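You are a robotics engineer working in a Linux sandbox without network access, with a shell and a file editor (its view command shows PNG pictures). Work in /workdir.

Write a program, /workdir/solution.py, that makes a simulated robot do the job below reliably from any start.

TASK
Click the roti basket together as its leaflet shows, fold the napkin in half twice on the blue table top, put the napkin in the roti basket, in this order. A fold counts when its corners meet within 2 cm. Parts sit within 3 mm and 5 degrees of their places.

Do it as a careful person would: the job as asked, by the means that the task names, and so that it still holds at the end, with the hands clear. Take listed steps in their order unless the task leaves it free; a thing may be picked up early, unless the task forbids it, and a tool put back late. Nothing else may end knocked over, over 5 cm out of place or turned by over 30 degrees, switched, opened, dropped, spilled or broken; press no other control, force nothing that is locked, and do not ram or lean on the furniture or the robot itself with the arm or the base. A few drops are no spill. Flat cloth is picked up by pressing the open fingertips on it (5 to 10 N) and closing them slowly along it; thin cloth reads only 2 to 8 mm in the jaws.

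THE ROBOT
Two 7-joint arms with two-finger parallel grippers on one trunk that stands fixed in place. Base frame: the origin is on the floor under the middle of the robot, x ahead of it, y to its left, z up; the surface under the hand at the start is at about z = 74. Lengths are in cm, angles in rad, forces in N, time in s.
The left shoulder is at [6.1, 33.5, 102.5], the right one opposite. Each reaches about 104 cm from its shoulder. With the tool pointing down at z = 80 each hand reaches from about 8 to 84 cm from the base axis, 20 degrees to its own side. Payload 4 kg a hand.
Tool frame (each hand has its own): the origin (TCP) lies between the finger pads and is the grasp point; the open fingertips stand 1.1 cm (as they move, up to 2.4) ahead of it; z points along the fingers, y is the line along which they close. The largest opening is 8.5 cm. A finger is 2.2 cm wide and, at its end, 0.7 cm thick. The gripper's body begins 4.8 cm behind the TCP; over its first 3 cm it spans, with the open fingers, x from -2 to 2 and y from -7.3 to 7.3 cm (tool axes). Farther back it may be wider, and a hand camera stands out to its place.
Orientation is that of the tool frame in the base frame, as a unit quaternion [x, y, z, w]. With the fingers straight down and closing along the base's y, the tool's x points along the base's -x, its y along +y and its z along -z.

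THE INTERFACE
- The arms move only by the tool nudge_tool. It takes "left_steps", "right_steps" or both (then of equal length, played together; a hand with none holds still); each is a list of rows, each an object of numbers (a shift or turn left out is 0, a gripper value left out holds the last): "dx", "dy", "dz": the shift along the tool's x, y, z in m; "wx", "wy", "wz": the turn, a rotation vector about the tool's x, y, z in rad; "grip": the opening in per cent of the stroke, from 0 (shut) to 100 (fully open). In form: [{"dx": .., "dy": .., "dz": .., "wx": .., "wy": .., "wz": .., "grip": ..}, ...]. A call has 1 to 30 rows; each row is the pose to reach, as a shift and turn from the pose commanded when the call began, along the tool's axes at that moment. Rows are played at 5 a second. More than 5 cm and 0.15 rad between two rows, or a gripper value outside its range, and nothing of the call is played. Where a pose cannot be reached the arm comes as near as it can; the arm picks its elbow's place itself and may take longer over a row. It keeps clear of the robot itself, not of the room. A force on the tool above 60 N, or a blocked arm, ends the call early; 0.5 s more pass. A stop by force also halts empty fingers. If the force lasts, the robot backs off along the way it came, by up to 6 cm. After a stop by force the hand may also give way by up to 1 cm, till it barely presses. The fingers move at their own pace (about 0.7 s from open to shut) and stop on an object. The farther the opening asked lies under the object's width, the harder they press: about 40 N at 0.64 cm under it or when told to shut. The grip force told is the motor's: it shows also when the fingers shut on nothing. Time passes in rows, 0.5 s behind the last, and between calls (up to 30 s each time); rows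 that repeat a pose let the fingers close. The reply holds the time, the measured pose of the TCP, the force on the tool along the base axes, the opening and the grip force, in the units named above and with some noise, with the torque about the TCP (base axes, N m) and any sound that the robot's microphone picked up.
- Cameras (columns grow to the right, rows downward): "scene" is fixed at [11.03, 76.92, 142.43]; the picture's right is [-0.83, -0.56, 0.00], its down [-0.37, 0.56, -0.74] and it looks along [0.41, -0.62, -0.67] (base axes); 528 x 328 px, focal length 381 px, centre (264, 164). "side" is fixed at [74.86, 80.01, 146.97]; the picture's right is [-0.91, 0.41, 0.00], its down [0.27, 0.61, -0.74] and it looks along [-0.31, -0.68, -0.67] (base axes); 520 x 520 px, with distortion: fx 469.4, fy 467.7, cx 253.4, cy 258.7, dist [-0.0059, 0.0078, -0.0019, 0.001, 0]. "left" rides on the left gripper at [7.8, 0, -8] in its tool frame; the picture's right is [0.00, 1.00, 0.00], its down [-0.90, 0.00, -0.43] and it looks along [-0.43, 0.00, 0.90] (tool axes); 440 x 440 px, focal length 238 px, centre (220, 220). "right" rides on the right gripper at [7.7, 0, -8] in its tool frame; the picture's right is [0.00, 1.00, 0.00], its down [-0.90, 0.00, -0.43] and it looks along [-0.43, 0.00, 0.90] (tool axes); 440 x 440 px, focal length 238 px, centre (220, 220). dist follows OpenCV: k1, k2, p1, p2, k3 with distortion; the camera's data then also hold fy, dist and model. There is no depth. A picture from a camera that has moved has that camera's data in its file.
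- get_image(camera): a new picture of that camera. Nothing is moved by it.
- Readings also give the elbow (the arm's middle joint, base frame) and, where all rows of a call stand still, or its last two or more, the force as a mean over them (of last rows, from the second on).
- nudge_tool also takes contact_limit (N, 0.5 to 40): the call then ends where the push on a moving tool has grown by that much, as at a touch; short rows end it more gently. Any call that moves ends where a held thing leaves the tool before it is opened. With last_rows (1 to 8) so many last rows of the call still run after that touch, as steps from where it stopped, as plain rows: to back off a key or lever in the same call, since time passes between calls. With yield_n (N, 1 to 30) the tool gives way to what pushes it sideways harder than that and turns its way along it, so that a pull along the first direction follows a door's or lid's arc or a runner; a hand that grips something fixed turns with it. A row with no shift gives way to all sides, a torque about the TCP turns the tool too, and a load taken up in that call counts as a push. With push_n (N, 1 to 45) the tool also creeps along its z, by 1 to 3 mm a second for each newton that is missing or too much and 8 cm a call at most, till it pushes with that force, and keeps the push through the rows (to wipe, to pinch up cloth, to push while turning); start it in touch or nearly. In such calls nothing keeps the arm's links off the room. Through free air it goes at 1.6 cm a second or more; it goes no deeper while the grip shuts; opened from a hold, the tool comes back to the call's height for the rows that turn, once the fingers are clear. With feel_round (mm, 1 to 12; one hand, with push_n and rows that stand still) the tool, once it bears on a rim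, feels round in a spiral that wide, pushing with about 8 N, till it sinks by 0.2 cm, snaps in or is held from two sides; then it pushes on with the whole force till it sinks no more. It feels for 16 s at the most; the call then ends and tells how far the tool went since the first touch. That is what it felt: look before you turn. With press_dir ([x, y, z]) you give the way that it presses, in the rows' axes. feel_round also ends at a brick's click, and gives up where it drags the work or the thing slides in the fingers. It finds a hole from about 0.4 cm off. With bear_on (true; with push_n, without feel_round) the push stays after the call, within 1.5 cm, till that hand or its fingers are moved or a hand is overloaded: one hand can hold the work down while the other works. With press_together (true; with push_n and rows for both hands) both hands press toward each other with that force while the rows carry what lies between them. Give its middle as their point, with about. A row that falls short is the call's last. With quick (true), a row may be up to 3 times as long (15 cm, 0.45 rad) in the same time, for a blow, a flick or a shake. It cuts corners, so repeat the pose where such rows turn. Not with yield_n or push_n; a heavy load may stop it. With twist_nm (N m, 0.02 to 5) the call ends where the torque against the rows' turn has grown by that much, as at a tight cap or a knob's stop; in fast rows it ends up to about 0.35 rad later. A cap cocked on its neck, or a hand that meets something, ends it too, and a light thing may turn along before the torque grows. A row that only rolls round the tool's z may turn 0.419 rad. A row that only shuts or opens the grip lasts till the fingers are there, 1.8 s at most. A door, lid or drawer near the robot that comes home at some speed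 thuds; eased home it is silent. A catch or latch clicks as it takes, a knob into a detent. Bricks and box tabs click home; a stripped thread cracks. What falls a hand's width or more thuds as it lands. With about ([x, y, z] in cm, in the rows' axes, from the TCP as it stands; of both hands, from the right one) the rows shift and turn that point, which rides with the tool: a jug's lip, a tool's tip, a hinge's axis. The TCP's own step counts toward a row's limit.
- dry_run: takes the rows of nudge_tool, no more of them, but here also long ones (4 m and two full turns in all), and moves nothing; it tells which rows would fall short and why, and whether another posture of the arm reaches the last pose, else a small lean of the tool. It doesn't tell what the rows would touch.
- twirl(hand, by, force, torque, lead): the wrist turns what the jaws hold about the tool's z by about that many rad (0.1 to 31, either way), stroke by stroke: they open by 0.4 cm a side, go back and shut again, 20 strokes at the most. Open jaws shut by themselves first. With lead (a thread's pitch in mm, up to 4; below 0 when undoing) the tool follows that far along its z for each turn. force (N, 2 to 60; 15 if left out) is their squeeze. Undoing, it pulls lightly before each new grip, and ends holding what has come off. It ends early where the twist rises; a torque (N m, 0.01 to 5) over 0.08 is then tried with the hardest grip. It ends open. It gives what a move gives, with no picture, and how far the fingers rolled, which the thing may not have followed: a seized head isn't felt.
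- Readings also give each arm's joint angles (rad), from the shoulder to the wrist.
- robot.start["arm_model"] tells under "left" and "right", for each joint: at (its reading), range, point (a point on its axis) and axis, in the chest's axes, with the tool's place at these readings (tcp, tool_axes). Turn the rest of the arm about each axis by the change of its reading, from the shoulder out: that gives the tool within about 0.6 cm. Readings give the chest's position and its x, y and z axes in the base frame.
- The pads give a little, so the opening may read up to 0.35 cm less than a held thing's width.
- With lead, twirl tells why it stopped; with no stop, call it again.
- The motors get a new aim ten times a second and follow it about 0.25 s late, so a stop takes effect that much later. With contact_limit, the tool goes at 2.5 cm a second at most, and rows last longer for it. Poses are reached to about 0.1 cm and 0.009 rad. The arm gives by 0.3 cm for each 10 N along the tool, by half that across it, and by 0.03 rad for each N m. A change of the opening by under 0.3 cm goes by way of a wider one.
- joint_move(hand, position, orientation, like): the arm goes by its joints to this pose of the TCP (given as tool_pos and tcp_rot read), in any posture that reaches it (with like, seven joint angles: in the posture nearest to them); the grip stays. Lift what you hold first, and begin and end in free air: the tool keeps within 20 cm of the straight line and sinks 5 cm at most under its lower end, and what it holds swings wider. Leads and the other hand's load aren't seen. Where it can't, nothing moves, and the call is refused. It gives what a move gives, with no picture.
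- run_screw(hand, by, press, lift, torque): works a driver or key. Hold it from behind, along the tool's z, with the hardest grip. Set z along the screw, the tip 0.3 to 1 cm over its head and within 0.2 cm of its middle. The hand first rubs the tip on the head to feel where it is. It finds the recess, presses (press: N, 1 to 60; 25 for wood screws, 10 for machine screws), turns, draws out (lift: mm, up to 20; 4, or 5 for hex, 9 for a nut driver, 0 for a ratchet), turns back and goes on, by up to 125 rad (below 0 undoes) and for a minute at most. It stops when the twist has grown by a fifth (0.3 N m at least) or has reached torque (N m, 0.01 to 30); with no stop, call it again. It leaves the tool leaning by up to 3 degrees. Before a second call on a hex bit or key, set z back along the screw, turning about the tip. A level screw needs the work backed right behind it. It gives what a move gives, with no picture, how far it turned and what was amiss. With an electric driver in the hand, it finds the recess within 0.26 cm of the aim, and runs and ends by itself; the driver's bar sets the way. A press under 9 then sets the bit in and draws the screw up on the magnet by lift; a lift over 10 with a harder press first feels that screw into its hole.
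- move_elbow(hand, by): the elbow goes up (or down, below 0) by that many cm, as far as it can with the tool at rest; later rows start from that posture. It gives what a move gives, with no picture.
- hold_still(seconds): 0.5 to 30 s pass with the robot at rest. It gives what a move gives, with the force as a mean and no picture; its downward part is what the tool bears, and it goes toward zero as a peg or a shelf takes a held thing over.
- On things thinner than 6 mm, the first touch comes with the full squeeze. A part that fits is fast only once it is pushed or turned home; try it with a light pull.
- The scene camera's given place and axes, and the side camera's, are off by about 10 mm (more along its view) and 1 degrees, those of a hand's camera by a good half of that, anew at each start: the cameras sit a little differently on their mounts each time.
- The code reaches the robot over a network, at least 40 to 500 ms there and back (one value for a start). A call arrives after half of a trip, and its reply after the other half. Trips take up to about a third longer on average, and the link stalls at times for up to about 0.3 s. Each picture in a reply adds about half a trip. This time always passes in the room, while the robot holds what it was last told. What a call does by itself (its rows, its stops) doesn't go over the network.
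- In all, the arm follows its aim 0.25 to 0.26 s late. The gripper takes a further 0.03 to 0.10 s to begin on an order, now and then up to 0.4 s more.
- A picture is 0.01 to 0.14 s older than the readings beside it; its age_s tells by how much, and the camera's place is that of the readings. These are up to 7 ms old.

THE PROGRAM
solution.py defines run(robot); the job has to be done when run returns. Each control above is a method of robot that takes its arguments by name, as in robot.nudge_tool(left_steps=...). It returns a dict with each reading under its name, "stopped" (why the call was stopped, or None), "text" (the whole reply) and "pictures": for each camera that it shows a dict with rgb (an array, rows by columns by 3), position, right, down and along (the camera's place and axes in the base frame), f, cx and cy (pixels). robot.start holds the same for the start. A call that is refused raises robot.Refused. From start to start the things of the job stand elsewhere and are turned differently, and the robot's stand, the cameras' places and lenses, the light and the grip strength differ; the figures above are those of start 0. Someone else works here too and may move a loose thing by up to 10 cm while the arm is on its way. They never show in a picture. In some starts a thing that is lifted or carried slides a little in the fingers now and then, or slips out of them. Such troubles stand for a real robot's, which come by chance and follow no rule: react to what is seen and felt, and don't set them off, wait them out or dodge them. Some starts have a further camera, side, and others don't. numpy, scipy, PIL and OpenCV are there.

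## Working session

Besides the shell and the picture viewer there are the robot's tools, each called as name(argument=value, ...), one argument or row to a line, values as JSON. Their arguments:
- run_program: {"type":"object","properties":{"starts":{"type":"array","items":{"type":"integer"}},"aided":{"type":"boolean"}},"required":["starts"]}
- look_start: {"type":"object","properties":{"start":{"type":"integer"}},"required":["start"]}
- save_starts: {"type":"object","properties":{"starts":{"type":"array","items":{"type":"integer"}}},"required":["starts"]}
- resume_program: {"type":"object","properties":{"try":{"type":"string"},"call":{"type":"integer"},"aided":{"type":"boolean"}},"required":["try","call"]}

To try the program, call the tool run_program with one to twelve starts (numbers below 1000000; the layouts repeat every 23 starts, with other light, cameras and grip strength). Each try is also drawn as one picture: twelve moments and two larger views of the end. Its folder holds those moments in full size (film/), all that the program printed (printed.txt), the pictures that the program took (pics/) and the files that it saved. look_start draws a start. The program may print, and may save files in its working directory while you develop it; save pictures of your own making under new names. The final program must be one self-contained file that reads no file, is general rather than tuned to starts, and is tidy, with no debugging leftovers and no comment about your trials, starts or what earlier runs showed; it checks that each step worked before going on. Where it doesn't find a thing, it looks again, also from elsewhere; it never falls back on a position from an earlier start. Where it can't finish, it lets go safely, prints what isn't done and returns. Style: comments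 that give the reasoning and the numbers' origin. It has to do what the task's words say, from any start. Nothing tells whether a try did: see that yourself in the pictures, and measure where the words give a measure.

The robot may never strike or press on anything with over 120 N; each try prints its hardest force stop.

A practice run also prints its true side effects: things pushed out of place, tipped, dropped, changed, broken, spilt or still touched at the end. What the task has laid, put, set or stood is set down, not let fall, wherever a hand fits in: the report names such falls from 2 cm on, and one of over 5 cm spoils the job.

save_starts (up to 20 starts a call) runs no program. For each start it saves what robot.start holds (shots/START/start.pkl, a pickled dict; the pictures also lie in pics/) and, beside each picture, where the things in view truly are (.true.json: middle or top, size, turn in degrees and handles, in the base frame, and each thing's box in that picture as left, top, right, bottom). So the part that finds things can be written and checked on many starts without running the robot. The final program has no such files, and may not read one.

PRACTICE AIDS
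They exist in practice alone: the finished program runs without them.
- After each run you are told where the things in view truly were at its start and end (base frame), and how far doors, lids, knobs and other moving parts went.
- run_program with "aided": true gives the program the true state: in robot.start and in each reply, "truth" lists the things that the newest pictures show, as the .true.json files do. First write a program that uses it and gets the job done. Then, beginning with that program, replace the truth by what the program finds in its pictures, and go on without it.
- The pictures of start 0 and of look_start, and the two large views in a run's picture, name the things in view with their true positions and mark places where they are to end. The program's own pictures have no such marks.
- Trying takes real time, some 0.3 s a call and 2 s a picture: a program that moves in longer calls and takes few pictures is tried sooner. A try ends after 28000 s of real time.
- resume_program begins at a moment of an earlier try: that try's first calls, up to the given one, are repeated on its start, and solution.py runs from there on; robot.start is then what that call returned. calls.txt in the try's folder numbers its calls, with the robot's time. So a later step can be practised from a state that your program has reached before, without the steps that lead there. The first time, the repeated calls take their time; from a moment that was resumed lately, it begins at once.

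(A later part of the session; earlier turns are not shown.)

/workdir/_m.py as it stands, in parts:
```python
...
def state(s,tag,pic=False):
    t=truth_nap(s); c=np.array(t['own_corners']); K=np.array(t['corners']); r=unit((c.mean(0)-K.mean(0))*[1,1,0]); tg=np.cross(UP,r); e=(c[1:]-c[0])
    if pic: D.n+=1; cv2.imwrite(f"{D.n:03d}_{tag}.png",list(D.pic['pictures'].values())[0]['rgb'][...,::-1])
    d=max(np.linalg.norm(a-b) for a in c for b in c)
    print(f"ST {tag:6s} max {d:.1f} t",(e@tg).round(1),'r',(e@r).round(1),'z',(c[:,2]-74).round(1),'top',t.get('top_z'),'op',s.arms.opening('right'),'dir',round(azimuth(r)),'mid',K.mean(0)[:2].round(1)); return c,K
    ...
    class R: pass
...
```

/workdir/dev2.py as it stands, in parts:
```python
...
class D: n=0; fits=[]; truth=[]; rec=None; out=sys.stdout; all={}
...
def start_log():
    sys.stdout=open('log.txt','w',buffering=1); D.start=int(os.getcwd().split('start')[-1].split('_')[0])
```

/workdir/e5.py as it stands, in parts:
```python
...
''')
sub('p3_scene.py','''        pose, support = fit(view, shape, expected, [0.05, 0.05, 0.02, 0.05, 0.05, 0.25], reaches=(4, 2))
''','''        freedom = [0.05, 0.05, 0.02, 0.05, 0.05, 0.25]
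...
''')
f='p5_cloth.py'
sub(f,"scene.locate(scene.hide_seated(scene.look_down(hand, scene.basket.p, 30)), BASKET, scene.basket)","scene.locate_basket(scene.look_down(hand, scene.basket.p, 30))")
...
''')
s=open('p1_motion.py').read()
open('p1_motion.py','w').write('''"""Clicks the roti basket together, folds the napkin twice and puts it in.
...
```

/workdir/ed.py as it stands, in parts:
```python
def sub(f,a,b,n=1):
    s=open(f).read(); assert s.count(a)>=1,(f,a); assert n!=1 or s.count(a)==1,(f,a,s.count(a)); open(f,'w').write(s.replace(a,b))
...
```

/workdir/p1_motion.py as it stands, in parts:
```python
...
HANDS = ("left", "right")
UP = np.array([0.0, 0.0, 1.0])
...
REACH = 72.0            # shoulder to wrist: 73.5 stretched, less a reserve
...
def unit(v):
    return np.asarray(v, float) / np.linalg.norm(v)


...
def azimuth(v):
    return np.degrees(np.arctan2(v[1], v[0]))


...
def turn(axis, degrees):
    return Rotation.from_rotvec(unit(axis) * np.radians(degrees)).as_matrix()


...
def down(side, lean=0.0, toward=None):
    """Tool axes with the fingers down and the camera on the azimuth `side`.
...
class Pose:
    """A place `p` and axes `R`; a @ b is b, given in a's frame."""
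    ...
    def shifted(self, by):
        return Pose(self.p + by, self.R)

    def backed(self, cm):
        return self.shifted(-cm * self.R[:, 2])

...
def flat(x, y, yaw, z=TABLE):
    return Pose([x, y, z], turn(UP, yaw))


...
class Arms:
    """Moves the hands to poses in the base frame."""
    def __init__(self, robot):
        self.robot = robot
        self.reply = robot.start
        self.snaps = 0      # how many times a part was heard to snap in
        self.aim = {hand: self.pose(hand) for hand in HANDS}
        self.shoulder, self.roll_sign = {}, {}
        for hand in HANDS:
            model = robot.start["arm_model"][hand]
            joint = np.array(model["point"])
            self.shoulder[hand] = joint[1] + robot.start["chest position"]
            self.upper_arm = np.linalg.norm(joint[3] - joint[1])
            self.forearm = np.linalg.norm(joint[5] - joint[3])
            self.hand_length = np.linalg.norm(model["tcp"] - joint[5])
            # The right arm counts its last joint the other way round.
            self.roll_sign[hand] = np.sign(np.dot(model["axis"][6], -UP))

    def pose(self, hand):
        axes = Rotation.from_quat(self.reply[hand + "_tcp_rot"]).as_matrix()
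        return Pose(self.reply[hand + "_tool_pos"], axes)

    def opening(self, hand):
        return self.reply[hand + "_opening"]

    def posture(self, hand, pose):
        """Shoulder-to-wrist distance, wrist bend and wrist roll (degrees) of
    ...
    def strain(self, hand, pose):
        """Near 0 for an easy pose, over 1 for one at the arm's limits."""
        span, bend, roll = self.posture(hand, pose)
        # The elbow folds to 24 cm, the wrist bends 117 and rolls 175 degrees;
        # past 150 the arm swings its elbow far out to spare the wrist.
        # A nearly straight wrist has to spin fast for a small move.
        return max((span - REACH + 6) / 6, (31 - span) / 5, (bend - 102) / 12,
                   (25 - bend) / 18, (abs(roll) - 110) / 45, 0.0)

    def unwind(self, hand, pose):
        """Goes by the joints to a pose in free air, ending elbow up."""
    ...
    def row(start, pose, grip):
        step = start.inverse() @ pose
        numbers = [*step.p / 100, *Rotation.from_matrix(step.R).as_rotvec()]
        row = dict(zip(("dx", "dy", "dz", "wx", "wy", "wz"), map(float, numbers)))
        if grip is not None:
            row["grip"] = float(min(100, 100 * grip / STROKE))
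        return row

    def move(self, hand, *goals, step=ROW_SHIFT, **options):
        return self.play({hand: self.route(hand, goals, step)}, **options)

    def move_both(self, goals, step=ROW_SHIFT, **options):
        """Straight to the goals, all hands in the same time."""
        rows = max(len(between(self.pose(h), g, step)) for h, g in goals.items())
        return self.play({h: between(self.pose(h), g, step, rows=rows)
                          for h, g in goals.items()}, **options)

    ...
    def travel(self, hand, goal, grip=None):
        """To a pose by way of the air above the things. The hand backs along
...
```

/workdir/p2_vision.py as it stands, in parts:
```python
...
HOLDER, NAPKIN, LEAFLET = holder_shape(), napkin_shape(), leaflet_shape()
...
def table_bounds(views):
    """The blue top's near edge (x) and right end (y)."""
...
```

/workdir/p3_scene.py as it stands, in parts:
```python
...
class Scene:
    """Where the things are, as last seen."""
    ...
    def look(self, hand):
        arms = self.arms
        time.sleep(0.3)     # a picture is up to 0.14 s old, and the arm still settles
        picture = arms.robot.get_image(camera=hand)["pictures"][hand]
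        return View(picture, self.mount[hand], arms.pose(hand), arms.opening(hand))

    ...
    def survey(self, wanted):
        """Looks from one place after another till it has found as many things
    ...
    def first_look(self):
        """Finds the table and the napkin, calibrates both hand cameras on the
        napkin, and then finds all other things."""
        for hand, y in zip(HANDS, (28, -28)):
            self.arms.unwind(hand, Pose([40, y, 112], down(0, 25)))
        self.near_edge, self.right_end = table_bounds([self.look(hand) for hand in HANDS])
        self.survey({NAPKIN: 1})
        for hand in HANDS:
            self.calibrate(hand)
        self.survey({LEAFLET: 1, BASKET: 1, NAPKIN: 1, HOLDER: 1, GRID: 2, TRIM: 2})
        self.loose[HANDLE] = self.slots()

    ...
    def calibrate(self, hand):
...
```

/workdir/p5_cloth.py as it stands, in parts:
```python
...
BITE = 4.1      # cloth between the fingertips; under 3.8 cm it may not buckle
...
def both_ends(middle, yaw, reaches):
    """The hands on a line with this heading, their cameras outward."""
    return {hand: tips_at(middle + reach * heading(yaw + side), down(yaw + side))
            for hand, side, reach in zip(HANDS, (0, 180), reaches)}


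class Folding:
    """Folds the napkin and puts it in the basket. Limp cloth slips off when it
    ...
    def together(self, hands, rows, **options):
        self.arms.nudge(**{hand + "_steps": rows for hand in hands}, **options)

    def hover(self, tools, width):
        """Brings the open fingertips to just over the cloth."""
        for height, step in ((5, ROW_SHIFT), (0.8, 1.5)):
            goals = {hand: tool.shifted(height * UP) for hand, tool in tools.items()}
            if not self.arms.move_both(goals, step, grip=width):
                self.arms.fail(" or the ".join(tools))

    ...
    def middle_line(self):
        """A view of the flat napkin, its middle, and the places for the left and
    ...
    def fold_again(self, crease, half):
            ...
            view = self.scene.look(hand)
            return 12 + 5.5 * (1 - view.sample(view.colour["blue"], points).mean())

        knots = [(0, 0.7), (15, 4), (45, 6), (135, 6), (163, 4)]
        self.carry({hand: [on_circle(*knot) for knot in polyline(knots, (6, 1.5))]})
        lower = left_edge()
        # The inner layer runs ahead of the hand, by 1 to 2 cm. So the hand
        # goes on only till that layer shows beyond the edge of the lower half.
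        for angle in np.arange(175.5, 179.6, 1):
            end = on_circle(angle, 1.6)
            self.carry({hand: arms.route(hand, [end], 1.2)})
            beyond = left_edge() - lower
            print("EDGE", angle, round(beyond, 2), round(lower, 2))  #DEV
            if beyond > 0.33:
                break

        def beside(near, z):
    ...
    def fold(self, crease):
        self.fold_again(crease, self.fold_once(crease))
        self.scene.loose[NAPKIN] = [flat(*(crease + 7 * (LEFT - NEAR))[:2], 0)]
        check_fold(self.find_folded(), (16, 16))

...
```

View /workdir/v.png

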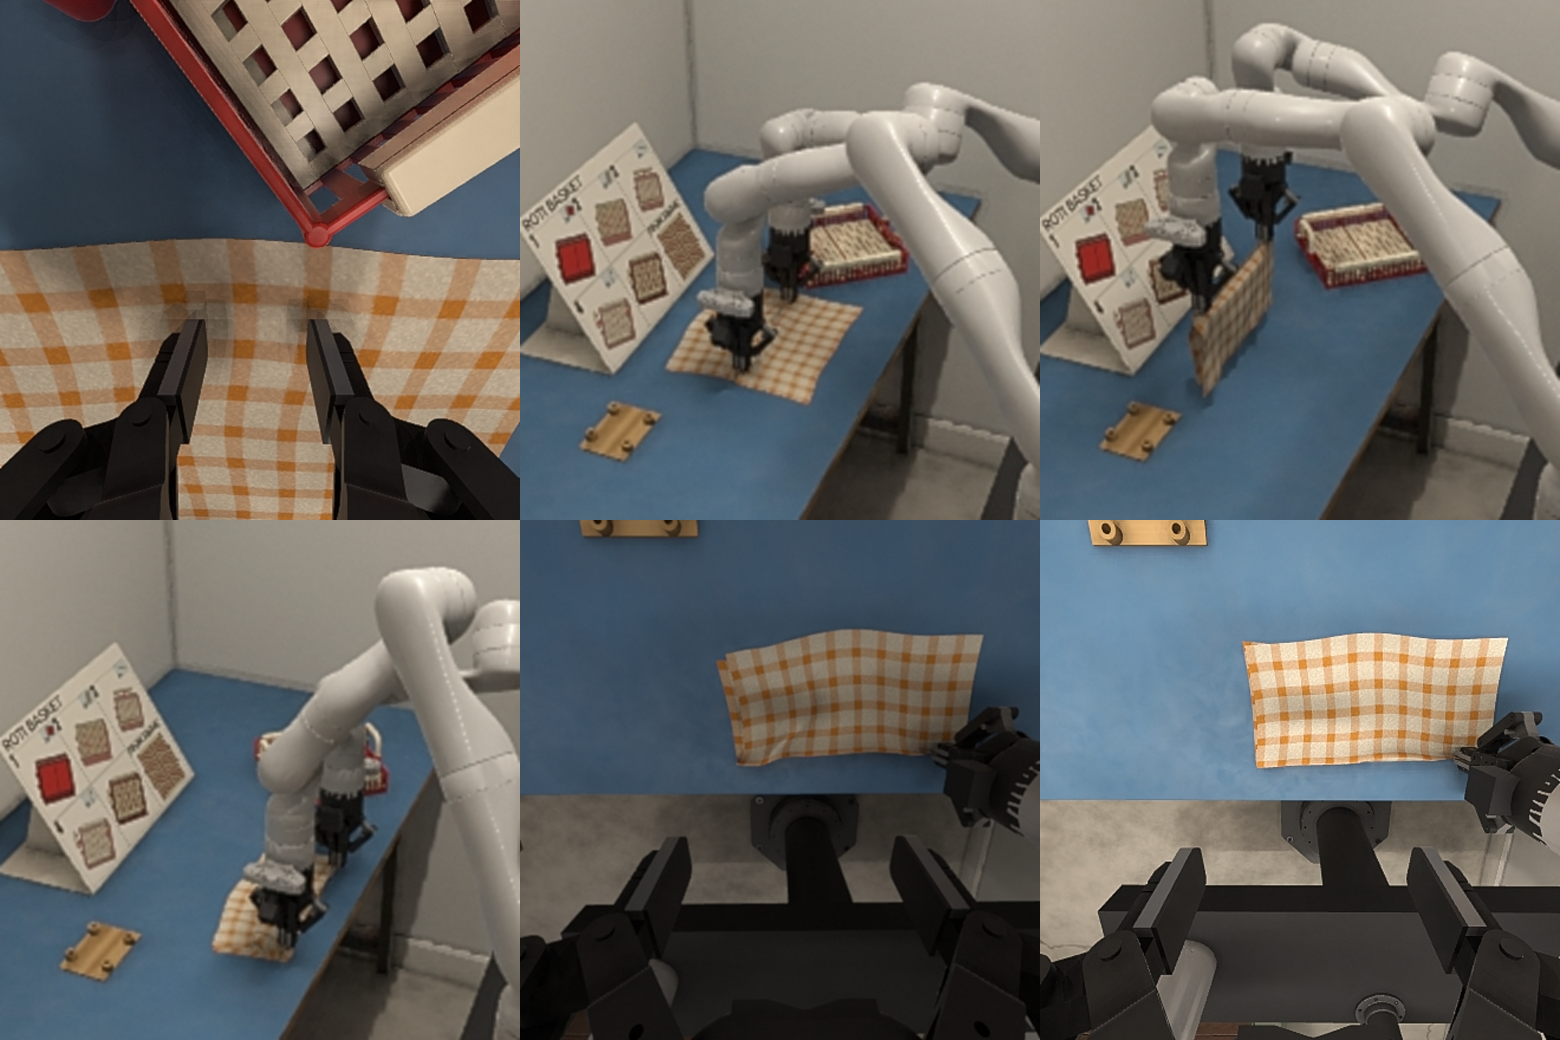

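```bash
cd /workdir; mkdir -p bak6; cp p?_*.py bak6/; cat ed.py; cat > e6.py <<'E'
from ed import *
sub('p1_motion.py','''        self.snaps = 0      # how many times a part was heard to snap in
''','''        self.snaps = 0      # how many times a part was heard to snap in
        self.wall = -np.inf     # y of the room's wall, once it has been seen
''')
sub('p1_motion.py','''        span, bend, roll = self.posture(hand, pose)
        # The elbow folds''','''        span, bend, roll = self.posture(hand, pose)
        room = pose.backed(self.hand_length).p[1] - self.wall
        # The elbow folds''')
sub('p1_motion.py','''        # A nearly straight wrist has to spin fast for a small move.
        return max((span - REACH + 6) / 6, (31 - span) / 5, (bend - 102) / 12,
                   (25 - bend) / 18, (abs(roll) - 110) / 45, 0.0)
''','''        # A nearly straight wrist has to spin fast for a small move.
        # The wrist's housing needs 4 cm from its middle to the wall.
        return max((span - REACH + 6) / 6, (31 - span) / 5, (bend - 102) / 12,
                   (25 - bend) / 18, (abs(roll) - 110) / 45, (9 - room) / 3, 0.0)
''')
sub('p1_motion.py','''        span, bend, roll = self.posture(hand, pose)
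        way =''','''        _, bend, roll = self.posture(hand, pose)
        way =''')
sub('p3_scene.py','''        self.survey({NAPKIN: 1})
        for hand in HANDS:
            self.calibrate(hand)''','''        self.arms.wall = self.right_end
        self.survey({NAPKIN: 1})
        for hand in HANDS:
            self.calibrate(hand)''')
sub('p5_cloth.py','np.arange(175.5, 179.6, 1)','np.arange(175.5, 184, 1)')
E
python e6.py; grep -n "right_end" p?_*.py | cut -c1-170
cat > l12.py <<'E'
def corners_now(r=None,robot=None):
    T=r['truth'] if r else D.truth
    t=[t for t in T if t['name']=='napkin']; return (np.array(t[0]['own_corners']),t[0].get('top_z')) if t else (None,None)
def run(robot):
    start_log(); scene=Scene(Arms(robot)); F=Folding(scene); arms=scene.arms; rng=np.random.default_rng(D.start); here=flat(0,0,0,0)
    for hand,y in zip(HANDS,(28,-28)): arms.unwind(hand,Pose([40,y,112],down(0,25)))
    scene.near_edge,scene.right_end=table_bounds([scene.look(h) for h in HANDS]); scene.survey({NAPKIN:1}); scene.calibrate('right'); scene.calibrate('left')
    view,middle,left,right=F.middle_line()
    def now(): return corners_now(robot.get_image(camera='scene'))
    c0,_=now(); t0=time.time()
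    def closing(start,end):
        w=np.r_[start,np.linspace(start,end,2+int(abs(start-end)/0.38)),end]
        return [arms.row(here,here,x) for x in w[1:]]
    c=c0
    for it in range(14):
        sh=(c.mean(0)-c0.mean(0))*[1,1,0]; a0=azimuth(c0[0]+c0[3]-c0[1]-c0[2]); R=turn(UP,azimuth(c[0]+c[3]-c[1]-c[2])-a0)
        l,r=[c.mean(0)*[1,1,0]+R@(p-c0.mean(0)*[1,1,0])+np.r_[rng.normal(0,0.15,2),0] for p in(left,right)]
        ac=unit(l-r); m=(l+r)/2; yaw=azimuth(ac); reaches=np.full(2,np.linalg.norm(l-r)/2); fw=np.cross(ac,UP)
        idx=[np.argmax((c-m)@(a*fw+b*ac)) for a,b in[(-1,1),(-1,-1),(1,-1),(1,1)]]
        if it==0:
            for hand in HANDS[::-1]: arms.travel(hand,both_ends(m+9*UP,yaw,reaches)[hand],BITE)
        F.hover(both_ends(m,yaw,reaches),BITE)
        for h in HANDS: scene.look(h,f'pre{it}')
        c1=corners_now()[0]; c1=c if c1 is None else c1
        def draws(cc):
            if cc is None: return 'none'
            d=((cc-c1)@fw)[idx]; return f"L {d[0]:.1f} {-d[3]:.1f} R {d[1]:.1f} {-d[2]:.1f}"
        F.together(HANDS,[{}]*8,push_n=7); F.together(HANDS,closing(BITE,2.3),push_n=7); s1=draws(now()[0])
        F.together(HANDS,[arms.row(here,here.backed(0.35),None)]); F.together(HANDS,closing(2.3,0)); st=arms.reply['stopped']; F.together(HANDS,[{'grip':0.0},{}])
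        for h in HANDS: scene.look(h,f'post{it}')
        c2,top=corners_now(); op=[arms.opening(h) for h in HANDS]
        F.together(HANDS,[arms.row(here,here,0.9)]); F.together(HANDS,[{}]*6,push_n=5); F.together(HANDS,closing(0.9,5.5),push_n=5)
        arms.move_both({h:arms.pose(h).shifted(2*UP) for h in HANDS},1.5)
        c,top2=now(); c=c1 if c is None else c
        print(f"PIN {it} size {((c1[idx][3]-c1[idx][0])@fw):.1f} {((c1[idx][2]-c1[idx][1])@fw):.1f} | {s1} | {draws(c2)} top {top} op {op} | {draws(c)} top {top2} t {arms.reply['t']:.0f} {time.time()-t0:.0f} {'STOP' if st else ''}")
    arms.move_both({h:arms.pose(h).shifted(8*UP) for h in HANDS},1.5); scene.loose[NAPKIN]=[flat(*c.mean(0)[:2],0,74.1)]
    m=scene.loose[NAPKIN][0].p; crease=np.array([max(m[0]-14,scene.near_edge+6),max(m[1],-4),74.])
    F.fold(crease); state(F,'flat')
E
cat lab.py l12.py > _m.py; sh build.sh _m.py
```

```text
def sub(f,a,b,n=1):
    s=open(f).read(); assert s.count(a)>=1,(f,a); assert n!=1 or s.count(a)==1,(f,a,s.count(a)); open(f,'w').write(s.replace(a,b))
def cut(f,a,b,new):
    s=open(f).read(); i=s.index(a); j=s.index(b,i) if b else len(s); open(f,'w').write(s[:i]+new+s[j:])
p3_scene.py:52:        self.near_edge = self.right_end = None
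p3_scene.py:73:            rest = Pose([28, max(self.right_end + 17, -52), 107], down(0, -25))
p3_scene.py:84:        x, y = point[0], max(point[1], self.right_end + 14)
p3_scene.py:111:        if not (front < x - self.near_edge < 68 and 0 < y - self.right_end < 125):
p3_scene.py:126:            place = [self.near_edge + x + ahead, max(y, self.right_end + 16), z]
p3_scene.py:172:        rest = spread(self.near_edge + np.array([12, 32]), np.arange(self.right_end + 18, 60, 24))
p3_scene.py:192:        self.near_edge, self.right_end = table_bounds([self.look(hand) for hand in HANDS])
p3_scene.py:193:        self.arms.wall = self.right_end
p3_scene.py:280:        gap = points[:, 1].min() - self.right_end
p4_basket.py:543:            cost = 50 * (max(0, scene.near_edge + 1 - x) + max(0, scene.right_end + 4 - y))
p6_main.py:25:            if scene.right_end is not None:
2285 solution.py
```

run_program(
  starts=[0,2,4,5,7,8,11,12,14,15,16,19],
  aided=true,
)

```text
start 0: the program ran to its end; ended at 925 s after 328 calls; force stops 0; side effects: none; picture: runs/058_start0/film.png
truly, at the start (base frame, cm): roti basket middle [57.6, -37.9, 76.2], turned -93.0 degrees; steam grid middle [49.2, 22.5, 74.8], turned 91.0 degrees; steam grid middle [48.7, 42.1, 74.8], turned 159.0 degrees; basket handle middle [68.0, 33.8, 77.2], turned -90.0 degrees; rim trim middle [43.7, -29.8, 74.6], turned -89.0 degrees; basket handle middle [68.0, 26.8, 77.2], turned -90.0 degrees; rim trim middle [74.8, -32.1, 74.6], turned -77.0 degrees; napkin middle [57.6, -2.8, 74.0], its own corners [[41.2, 12.2, 74.1], [42.6, -18.0, 74.1], [73.0, -17.3, 74.2], [71.6, 13.0, 74.1]], 100% lying open; blue table top top [70.0, -6.7, 74.0], turned -90.0 degrees; roti basket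 top [57.6, -37.9, 75.2], turned -93.0 degrees; roti basket leaflet middle [86.2, 4.4, 87.3], turned -90.0 degrees
truly, at the end (base frame, cm): roti basket middle [57.6, -37.9, 76.2], turned -93.0 degrees; steam grid middle [49.2, 22.5, 74.8], turned 91.0 degrees; steam grid middle [48.7, 42.1, 74.8], turned 159.0 degrees; basket handle middle [68.0, 33.8, 77.2], turned -90.0 degrees; rim trim middle [43.7, -29.8, 74.6], turned -89.0 degrees; basket handle middle [68.0, 26.8, 77.2], turned -90.0 degrees; rim trim middle [74.8, -32.1, 74.6], turned -77.0 degrees; napkin middle [46.2, 5.6, 74.4], its own corners [[53.2, 13.4, 74.1], [53.2, 12.8, 74.4], [52.8, 13.5, 74.3], [52.3, 13.2, 74.2]], 28% lying open; blue table top top [70.0, -6.7, 74.0], turned -90.0 degrees; roti basket top [57.6, -37.9, 75.2], turned -93.0 degrees

start 2: the program crashed; ended at 488 s after 276 calls; force stops 0; side effects: none; picture: runs/058_start2/film.png
truly, at the start (base frame, cm): roti basket middle [55.9, -33.5, 76.2], turned 85.0 degrees; steam grid middle [48.7, 18.9, 74.8], turned -91.0 degrees; steam grid middle [49.5, 39.0, 74.8], turned 68.0 degrees; basket handle middle [68.0, 33.8, 77.2], turned -90.0 degrees; rim trim middle [40.6, -25.5, 74.6], turned -97.0 degrees; basket handle middle [68.0, 26.8, 77.2], turned -90.0 degrees; rim trim middle [85.8, -35.1, 74.6], turned -177.0 degrees; napkin middle [56.3, 2.1, 74.1], its own corners [[39.9, 16.9, 74.9], [41.4, -13.2, 74.1], [71.7, -12.3, 74.2], [70.2, 17.9, 74.1]], 100% lying open; blue table top top [70.0, -6.7, 74.0], turned -90.0 degrees; roti basket top [55.9, -33.5, 75.2], turned 85.0 degrees
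truly, at the end (base frame, cm): roti basket middle [55.9, -33.5, 76.2], turned 85.0 degrees; steam grid middle [48.7, 19.2, 74.8], turned -90.0 degrees; steam grid middle [49.5, 39.0, 74.8], turned 68.0 degrees; basket handle middle [68.0, 33.8, 77.2], turned -90.0 degrees; rim trim middle [40.6, -25.5, 74.6], turned -97.0 degrees; basket handle middle [68.0, 26.8, 77.2], turned -90.0 degrees; rim trim middle [85.8, -35.1, 74.6], turned -177.0 degrees; napkin middle [56.0, 2.3, 74.3], its own corners [[41.0, 17.7, 74.9], [42.5, -12.4, 74.1], [69.3, -12.9, 74.2], [69.3, 17.4, 74.1]], 95% lying open; blue table top top [70.0, -6.7, 74.0], turned -90.0 degrees; roti basket top [55.9, -33.5, 75.2], turned 85.0 degrees; roti basket leaflet middle [85.8, -2.8, 87.3], turned -86.0 degrees
Traceback (most recent call last):
  File "solution.py", line 2285, in run
    F.fold(crease); state(F,'flat')
    ~~~~~~^^^^^^^^
  File "solution.py", line 1982, in fold
    self.fold_again(crease, self.fold_once(crease))
                            ~~~~~~~~~~~~~~^^^^^^^^
  File "solution.py", line 2119, in <lambda>
    old=getattr(cls,name); setattr(cls,name,lambda s,*a,**k:f(old,s,*a,**k))
                                                            ~^^^^^^^^^^^^^^
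  File "solution.py", line 2208, in _
    def _(old,s,*a): r=old(s,*a); nap(s,'fold1'); return r
                       ~~~^^^^^^
  File "solution.py", line 1908, in fold_once
    middle, yaw, reaches = self.retried(self.take_middle)
                           ~~~~~~~~~~~~^^^^^^^^^^^^^^^^^^
  File "solution.py", line 1829, in retried
    return take()
  File "solution.py", line 1891, in take_middle
    view, middle, left, right = self.middle_line()
                                ~~~~~~~~~~~~~~~~^^
  File "solution.py", line 2119, in <lambda>
    old=getattr(cls,name); setattr(cls,name,lambda s,*a,**k:f(old,s,*a,**k))
                                                            ~^^^^^^^^^^^^^^
  File "solution.py", line 2201, in _
    v,m,l,r=old(s); c=np.array([t for t in D.truth if t['name']=='napkin'][0]['own_corners']) if D.truth else None
            ~~~^^^
  File "solution.py", line 1873, in middle_line
    raise Trouble("the napkin does not lie flat")
<run_path>.Trouble: the napkin does not lie flat

start 4: the program ran to its end; ended at 841 s after 342 calls; force stops 0; side effects: none; picture: runs/058_start4/film.png
truly, at the start (base frame, cm): roti basket middle [50.1, -39.2, 76.2], turned -90.0 degrees; steam grid middle [46.2, 17.3, 74.8], turned -70.0 degrees; steam grid middle [45.3, 33.1, 74.8], turned 93.0 degrees; basket handle middle [63.0, 28.7, 77.2], turned -90.0 degrees; rim trim middle [36.3, -37.0, 74.6], turned 87.0 degrees; basket handle middle [63.0, 21.8, 77.2], turned -90.0 degrees; rim trim middle [66.6, -32.6, 74.6], turned -75.0 degrees; napkin middle [52.6, -7.8, 74.0], its own corners [[36.3, 7.2, 74.1], [37.6, -23.1, 74.1], [68.0, -22.3, 74.2], [66.6, 7.9, 74.1]], 100% lying open; blue table top top [65.0, -11.7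, 74.0], turned -90.0 degrees; roti basket top [50.1, -39.2, 75.2], turned -90.0 degrees; roti basket leaflet middle [86.1, -7.0, 87.3], turned -94.0 degrees
truly, at the end (base frame, cm): roti basket middle [50.1, -39.2, 76.2], turned -90.0 degrees; steam grid middle [46.2, 17.3, 74.8], turned -70.0 degrees; steam grid middle [45.3, 33.1, 74.8], turned 93.0 degrees; basket handle middle [63.0, 28.7, 77.2], turned -90.0 degrees; rim trim middle [36.3, -37.0, 74.6], turned 87.0 degrees; basket handle middle [63.0, 21.8, 77.2], turned -90.0 degrees; rim trim middle [66.6, -32.6, 74.6], turned -75.0 degrees; napkin middle [39.8, 4.4, 74.5], its own corners [[46.5, 12.3, 74.9], [46.4, 12.0, 75.1], [46.0, 12.7, 75.2], [45.7, 12.1, 75.0]], 27% lying open; blue table top top [65.0, -11.7, 74.0], turned -90.0 degrees; roti basket top [50.1, -39.2, 75.2], turned -90.0 degrees

start 5: the program ran to its end; ended at 772 s after 322 calls; force stops 0; side effects: none; picture: runs/058_start5/film.png
truly, at the start (base frame, cm): roti basket middle [50.5, -26.1, 76.2], turned -97.0 degrees; steam grid middle [44.1, 32.6, 74.8], turned -93.0 degrees; steam grid middle [46.0, 51.4, 74.8], turned 115.0 degrees; basket handle middle [63.0, 43.8, 77.2], turned -90.0 degrees; rim trim middle [33.7, -25.5, 74.6], turned -94.0 degrees; basket handle middle [63.0, 36.8, 77.2], turned -90.0 degrees; rim trim middle [73.1, -18.4, 74.6], turned 63.0 degrees; napkin middle [52.6, 7.2, 74.0], its own corners [[36.2, 22.2, 74.1], [37.6, -8.0, 74.1], [68.0, -7.3, 74.2], [66.6, 23.0, 74.1]], 100% lying open; blue table top top [65.0, 3.3, 74.0], turned -90.0 degrees; roti basket top [50.5, -26.1, 75.2], turned -97.0 degrees; roti basket leaflet middle [83.1, 13.9, 87.3],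 turned -92.0 degrees
truly, at the end (base frame, cm): roti basket middle [50.5, -26.1, 76.2], turned -97.0 degrees; steam grid middle [44.1, 32.6, 74.8], turned -93.0 degrees; steam grid middle [46.0, 51.4, 74.8], turned 115.0 degrees; basket handle middle [63.0, 43.8, 77.2], turned -90.0 degrees; rim trim middle [33.7, -25.5, 74.6], turned -94.0 degrees; basket handle middle [63.0, 36.8, 77.2], turned -90.0 degrees; rim trim middle [73.1, -18.4, 74.6], turned 63.0 degrees; napkin middle [41.3, 15.3, 74.4], its own corners [[48.1, 23.2, 74.1], [48.8, 22.2, 74.4], [48.4, 23.1, 74.2], [47.3, 22.9, 74.2]], 27% lying open; blue table top top [65.0, 3.3, 74.0], turned -90.0 degrees; roti basket top [50.5, -26.1, 75.2], turned -97.0 degrees

start 7: the program ran to its end; ended at 771 s after 318 calls; force stops 0; side effects: none; picture: runs/058_start7/film.png
truly, at the start (base frame, cm): roti basket middle [56.0, -37.8, 76.2], turned -85.0 degrees; steam grid middle [48.1, 22.2, 74.8], turned -60.0 degrees; steam grid middle [48.1, 43.8, 74.8], turned 41.0 degrees; basket handle middle [68.0, 33.8, 77.2], turned -90.0 degrees; rim trim middle [39.8, -30.0, 74.6], turned -91.0 degrees; basket handle middle [68.0, 26.8, 77.2], turned -90.0 degrees; rim trim middle [87.3, -27.1, 74.6], turned -20.0 degrees; napkin middle [54.3, -5.6, 74.0], its own corners [[39.2, 10.7, 74.1], [38.1, -19.5, 74.1], [68.4, -21.2, 74.2], [69.5, 9.0, 74.1]], 100% lying open; blue table top top [70.0, -6.7, 74.0], turned -90.0 degrees; roti basket top [56.0, -37.8, 75.2], turned -85.0 degrees
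truly, at the end (base frame, cm): roti basket middle [56.0, -37.8, 76.2], turned -85.0 degrees; steam grid middle [48.1, 22.2, 74.8], turned -60.0 degrees; steam grid middle [48.1, 43.8, 74.8], turned 41.0 degrees; basket handle middle [68.0, 33.8, 77.2], turned -90.0 degrees; rim trim middle [39.8, -30.0, 74.6], turned -91.0 degrees; basket handle middle [68.0, 26.8, 77.2], turned -90.0 degrees; rim trim middle [87.3, -27.1, 74.6], turned -20.0 degrees; napkin middle [45.8, 4.0, 74.4], its own corners [[52.7, 11.8, 74.1], [53.4, 10.8, 74.4], [53.1, 11.6, 74.2], [51.9, 11.6, 74.2]], 28% lying open; blue table top top [70.0, -6.7, 74.0], turned -90.0 degrees; roti basket top [56.0, -37.8, 75.2], turned -85.0 degrees

start 8: the program crashed; ended at 587 s after 276 calls; force stops 0; side effects: none; picture: runs/058_start8/film.png
truly, at the start (base frame, cm): roti basket middle [55.3, -37.9, 76.2], turned -90.0 degrees; steam grid middle [51.8, 19.1, 74.8], turned -90.0 degrees; steam grid middle [46.5, 36.4, 74.8], turned -9.0 degrees; basket handle middle [68.0, 33.7, 77.2], turned -90.0 degrees; rim trim middle [39.8, -34.9, 74.6], turned 95.0 degrees; basket handle middle [68.0, 26.8, 77.2], turned -90.0 degrees; rim trim middle [81.1, -35.7, 74.6], turned 75.0 degrees; napkin middle [56.2, -6.4, 74.0], its own corners [[39.5, 8.2, 74.1], [41.7, -22.0, 74.1], [72.0, -20.4, 74.2], [69.8, 9.8, 74.1]], 100% lying open; blue table top top [70.0, -6.7, 74.0], turned -90.0 degrees; roti basket top [55.3, -37.9, 75.2], turned -90.0 degrees; roti basket leaflet middle [87.4, -4.2, 87.3], turned -87.0 degrees
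truly, at the end (base frame, cm): roti basket middle [55.3, -37.9, 76.2], turned -90.0 degrees; steam grid middle [51.8, 19.1, 74.8], turned -90.0 degrees; steam grid middle [46.5, 36.4, 74.8], turned -9.0 degrees; basket handle middle [68.0, 33.7, 77.2], turned -90.0 degrees; rim trim middle [39.8, -34.9, 74.6], turned 95.0 degrees; basket handle middle [68.0, 26.8, 77.2], turned -90.0 degrees; rim trim middle [81.1, -35.7, 74.6], turned 75.0 degrees; napkin middle [56.6, -6.0, 74.2], its own corners [[45.7, 11.6, 74.1], [41.3, -18.3, 74.1], [67.5, -23.1, 74.3], [72.0, 6.8, 74.1]], 92% lying open; blue table top top [70.0, -6.7, 74.0], turned -90.0 degrees; roti basket top [55.3, -37.9, 75.2], turned -90.0 degrees; roti basket leaflet middle [87.4, -4.2, 87.3], turned -87.0 degrees
Traceback (most recent call last):
  File "solution.py", line 2285, in run
    F.fold(crease); state(F,'flat')
    ~~~~~~^^^^^^^^
  File "solution.py", line 1982, in fold
    self.fold_again(crease, self.fold_once(crease))
                            ~~~~~~~~~~~~~~^^^^^^^^
  File "solution.py", line 2119, in <lambda>
    old=getattr(cls,name); setattr(cls,name,lambda s,*a,**k:f(old,s,*a,**k))
                                                            ~^^^^^^^^^^^^^^
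  File "solution.py", line 2208, in _
    def _(old,s,*a): r=old(s,*a); nap(s,'fold1'); return r
                       ~~~^^^^^^
  File "solution.py", line 1908, in fold_once
    middle, yaw, reaches = self.retried(self.take_middle)
                           ~~~~~~~~~~~~^^^^^^^^^^^^^^^^^^
  File "solution.py", line 1829, in retried
    return take()
  File "solution.py", line 1891, in take_middle
    view, middle, left, right = self.middle_line()
                                ~~~~~~~~~~~~~~~~^^
  File "solution.py", line 2119, in <lambda>
    old=getattr(cls,name); setattr(cls,name,lambda s,*a,**k:f(old,s,*a,**k))
                                                            ~^^^^^^^^^^^^^^
  File "solution.py", line 2201, in _
    v,m,l,r=old(s); c=np.array([t for t in D.truth if t['name']=='napkin'][0]['own_corners']) if D.truth else None
            ~~~^^^
  File "solution.py", line 1873, in middle_line
    raise Trouble("the napkin does not lie flat")
<run_path>.Trouble: the napkin does not lie flat

start 11: the program ran to its end; ended at 789 s after 342 calls; force stops 0; side effects: none; picture: runs/058_start11/film.png
truly, at the start (base frame, cm): roti basket middle [56.5, -42.2, 76.2], turned -90.0 degrees; steam grid middle [50.4, 16.7, 74.8], turned -67.0 degrees; steam grid middle [47.5, 33.9, 74.8], turned 103.0 degrees; basket handle middle [68.0, 23.8, 77.2], turned -90.0 degrees; rim trim middle [40.4, -42.8, 74.6], turned 113.0 degrees; basket handle middle [68.0, 16.8, 77.2], turned -90.0 degrees; rim trim middle [77.5, -39.5, 74.6], turned -149.0 degrees; napkin middle [57.1, -10.3, 74.0], its own corners [[40.1, 3.9, 74.1], [42.9, -26.2, 74.1], [73.1, -24.0, 74.2], [70.4, 6.2, 74.1]], 100% lying open; blue table top top [70.0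, -16.7, 74.0], turned -90.0 degrees; roti basket top [56.5, -42.2, 75.2], turned -90.0 degrees; roti basket leaflet middle [89.7, -9.7, 87.3], turned -95.0 degrees
truly, at the end (base frame, cm): roti basket middle [56.5, -42.2, 76.2], turned -90.0 degrees; steam grid middle [50.4, 16.8, 74.8], turned -67.0 degrees; steam grid middle [47.5, 33.9, 74.8], turned 103.0 degrees; basket handle middle [68.0, 23.8, 77.2], turned -90.0 degrees; rim trim middle [40.4, -42.8, 74.6], turned 113.0 degrees; basket handle middle [68.0, 16.8, 77.2], turned -90.0 degrees; rim trim middle [77.5, -39.5, 74.6], turned -149.0 degrees; napkin middle [44.9, 4.7, 74.6], its own corners [[50.2, 13.6, 74.9], [51.9, 11.9, 75.1], [51.4, 12.6, 75.1], [49.7, 13.1, 75.4]], 27% lying open; blue table top top [70.0, -16.7, 74.0], turned -90.0 degrees; roti basket top [56.5, -42.2, 75.2], turned -90.0 degrees

start 12: the program ran to its end; ended at 713 s after 318 calls; force stops 0; side effects: none; picture: runs/058_start12/film.png
truly, at the start (base frame, cm): roti basket middle [46.4, -38.0, 76.2], turned -88.0 degrees; steam grid middle [44.6, 21.8, 74.8], turned -89.0 degrees; steam grid middle [47.0, 40.4, 74.8], turned 30.0 degrees; basket handle middle [63.0, 28.8, 77.2], turned -90.0 degrees; rim trim middle [32.2, -18.4, 74.6], turned -92.0 degrees; basket handle middle [63.0, 21.8, 77.2], turned -90.0 degrees; rim trim middle [73.0, -46.6, 74.6], turned 46.0 degrees; napkin middle [52.6, -7.8, 74.0], its own corners [[36.3, 7.2, 74.1], [37.6, -23.0, 74.1], [68.0, -22.3, 74.2], [66.6, 8.0, 74.1]], 100% lying open; blue table top top [65.0, -11.7, 74.0], turned -90.0 degrees; roti basket top [46.4, -38.0, 75.2], turned -88.0 degrees; roti basket leaflet middle [83.7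, -14.1, 87.3], turned -101.0 degrees
truly, at the end (base frame, cm): roti basket middle [46.4, -38.0, 76.2], turned -88.0 degrees; steam grid middle [44.6, 21.8, 74.8], turned -89.0 degrees; steam grid middle [47.0, 40.4, 74.8], turned 30.0 degrees; basket handle middle [63.0, 28.8, 77.2], turned -90.0 degrees; rim trim middle [32.2, -18.4, 74.6], turned -92.0 degrees; basket handle middle [63.0, 21.8, 77.2], turned -90.0 degrees; rim trim middle [73.0, -46.6, 74.6], turned 46.0 degrees; napkin middle [41.7, 3.9, 74.4], its own corners [[48.5, 11.8, 74.1], [49.4, 10.7, 74.4], [49.0, 11.5, 74.2], [47.8, 11.5, 74.2]], 27% lying open; blue table top top [65.0, -11.7, 74.0], turned -90.0 degrees; roti basket top [46.4, -38.0, 75.2], turned -88.0 degrees

start 14: the program ran to its end; ended at 779 s after 318 calls; force stops 0; side effects: none; picture: runs/058_start14/film.png
truly, at the start (base frame, cm): roti basket middle [54.9, -37.8, 76.2], turned -91.0 degrees; steam grid middle [49.6, 18.0, 74.8], turned -91.0 degrees; steam grid middle [44.6, 41.9, 74.8], turned 164.0 degrees; basket handle middle [68.0, 33.8, 77.2], turned -90.0 degrees; rim trim middle [40.0, -38.3, 74.6], turned 99.0 degrees; basket handle middle [68.0, 26.8, 77.2], turned -90.0 degrees; rim trim middle [76.6, -38.0, 74.6], turned 167.0 degrees; napkin middle [57.6, -2.8, 74.0], its own corners [[41.2, 12.2, 74.1], [42.6, -18.0, 74.1], [73.0, -17.3, 74.2], [71.6, 13.0, 74.1]], 100% lying open; blue table top top [70.0, -6.7, 74.0], turned -90.0 degrees; roti basket top [54.9, -37.8, 75.2], turned -91.0 degrees
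truly, at the end (base frame, cm): roti basket middle [54.9, -37.8, 76.2], turned -91.0 degrees; steam grid middle [49.6, 18.0, 74.8], turned -91.0 degrees; steam grid middle [44.6, 41.9, 74.8], turned 164.0 degrees; basket handle middle [68.0, 33.8, 77.2], turned -90.0 degrees; rim trim middle [40.0, -38.3, 74.6], turned 99.0 degrees; basket handle middle [68.0, 26.8, 77.2], turned -90.0 degrees; rim trim middle [76.6, -38.0, 74.6], turned 167.0 degrees; napkin middle [46.6, 5.1, 74.4], its own corners [[53.5, 12.8, 74.1], [53.9, 12.2, 74.4], [53.3, 13.1, 74.3], [52.8, 12.7, 74.2]], 26% lying open; blue table top top [70.0, -6.7, 74.0], turned -90.0 degrees; roti basket top [54.9, -37.8, 75.2], turned -91.0 degrees

start 15: the program ran to its end; ended at 761 s after 318 calls; force stops 0; side effects: none; picture: runs/058_start15/film.png
truly, at the start (base frame, cm): roti basket middle [49.7, -37.9, 76.2], turned 80.0 degrees; steam grid middle [42.2, 23.5, 74.8], turned -92.0 degrees; steam grid middle [53.6, 42.8, 74.8], turned 76.0 degrees; basket handle middle [63.0, 33.8, 77.2], turned -90.0 degrees; rim trim middle [34.3, -39.1, 74.6], turned -83.0 degrees; basket handle middle [63.0, 26.8, 77.2], turned -90.0 degrees; rim trim middle [68.8, -33.6, 74.6], turned 103.0 degrees; napkin middle [52.8, -1.0, 74.0], its own corners [[36.4, 14.0, 74.1], [37.8, -16.2, 74.1], [68.2, -15.4, 74.2], [66.8, 14.8, 74.1]], 100% lying open; blue table top top [65.0, -6.7, 74.0], turned -90.0 degrees; roti basket top [49.7, -37.9, 75.2], turned 80.0 degrees
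truly, at the end (base frame, cm): roti basket middle [49.7, -37.9, 76.2], turned 80.0 degrees; steam grid middle [42.2, 23.5, 74.8], turned -92.0 degrees; steam grid middle [53.6, 42.8, 74.8], turned 76.0 degrees; basket handle middle [63.0, 33.8, 77.2], turned -90.0 degrees; rim trim middle [34.3, -39.1, 74.6], turned -83.0 degrees; basket handle middle [63.0, 26.8, 77.2], turned -90.0 degrees; rim trim middle [68.8, -33.6, 74.6], turned 103.0 degrees; napkin middle [41.2, 7.7, 74.4], its own corners [[48.2, 15.6, 74.1], [48.3, 14.8, 74.4], [47.7, 15.8, 74.3], [47.4, 15.3, 74.2]], 28% lying open; blue table top top [65.0, -6.7, 74.0], turned -90.0 degrees; roti basket top [49.7, -37.9, 75.2], turned 80.0 degrees

start 16: the program ran to its end; ended at 874 s after 333 calls; force stops 0; side effects: none; picture: runs/058_start16/film.png
truly, at the start (base frame, cm): roti basket middle [56.0, -35.2, 76.2], turned -90.0 degrees; steam grid middle [49.5, 22.1, 74.8], turned -84.0 degrees; steam grid middle [51.3, 41.0, 74.8], turned -135.0 degrees; basket handle middle [68.0, 33.8, 77.2], turned -90.0 degrees; rim trim middle [42.8, -43.3, 74.6], turned 87.0 degrees; basket handle middle [68.0, 26.8, 77.2], turned -90.0 degrees; rim trim middle [85.1, -36.2, 74.6], turned -23.0 degrees; napkin middle [54.3, -2.8, 74.0], its own corners [[40.0, 14.2, 74.1], [37.5, -15.9, 74.1], [67.6, -19.1, 74.2], [70.2, 11.0, 74.1]], 100% lying open; blue table top top [70.0, -6.7, 74.0], turned -90.0 degrees; roti basket top [56.0, -35.2, 75.2], turned -90.0 degrees
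truly, at the end (base frame, cm): roti basket middle [56.0, -35.2, 76.2], turned -90.0 degrees; steam grid middle [49.5, 22.1, 74.8], turned -84.0 degrees; steam grid middle [51.3, 41.0, 74.8], turned -135.0 degrees; basket handle middle [68.0, 33.8, 77.2], turned -90.0 degrees; rim trim middle [42.8, -43.3, 74.6], turned 87.0 degrees; basket handle middle [68.0, 26.8, 77.2], turned -90.0 degrees; rim trim middle [85.1, -36.2, 74.6], turned -23.0 degrees; napkin middle [46.1, 6.2, 74.4], its own corners [[52.9, 14.6, 74.1], [52.9, 13.3, 74.4], [52.3, 14.1, 74.2], [52.0, 14.4, 74.2]], 27% lying open; blue table top top [70.0, -6.7, 74.0], turned -90.0 degrees; roti basket top [56.0, -35.2, 75.2], turned -90.0 degrees

start 19: the program ran to its end; ended at 649 s after 342 calls; force stops 0; side effects: none; picture: runs/058_start19/film.png
truly, at the start (base frame, cm): roti basket middle [57.4, -40.6, 76.2], turned -91.0 degrees; steam grid middle [47.0, 16.4, 74.8], turned -97.0 degrees; steam grid middle [53.0, 35.0, 74.8], turned 16.0 degrees; basket handle middle [68.0, 28.7, 77.2], turned -90.0 degrees; rim trim middle [42.7, -36.6, 74.6], turned -90.0 degrees; basket handle middle [68.0, 21.8, 77.2], turned -90.0 degrees; rim trim middle [58.7, -25.5, 74.6], turned -7.0 degrees; napkin middle [57.6, -7.8, 74.0], its own corners [[41.3, 7.2, 74.1], [42.6, -23.1, 74.1], [73.0, -22.3, 74.2], [71.6, 7.9, 74.1]], 100% lying open; blue table top top [70.0, -11.7, 74.0], turned -90.0 degrees; roti basket top [57.4, -40.6, 75.2], turned -91.0 degrees; roti basket leaflet middle [85.8, -3.3, 87.3], turned -96.0 degrees
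truly, at the end (base frame, cm): roti basket middle [57.4, -40.6, 76.2], turned -91.0 degrees; steam grid middle [47.0, 16.4, 74.8], turned -97.0 degrees; steam grid middle [53.0, 35.0, 74.8], turned 16.0 degrees; basket handle middle [68.0, 28.7, 77.2], turned -90.0 degrees; rim trim middle [42.7, -36.6, 74.6], turned -90.0 degrees; basket handle middle [68.0, 21.8, 77.2], turned -90.0 degrees; rim trim middle [58.7, -25.5, 74.6], turned -7.0 degrees; napkin middle [45.6, 4.3, 74.4], its own corners [[53.0, 11.4, 75.1], [52.0, 12.0, 75.7], [51.6, 12.8, 75.5], [52.0, 11.3, 75.2]], 28% lying open; blue table top top [70.0, -11.7, 74.0], turned -90.0 degrees; roti basket top [57.4, -40.6, 75.2], turned -91.0 degrees
```

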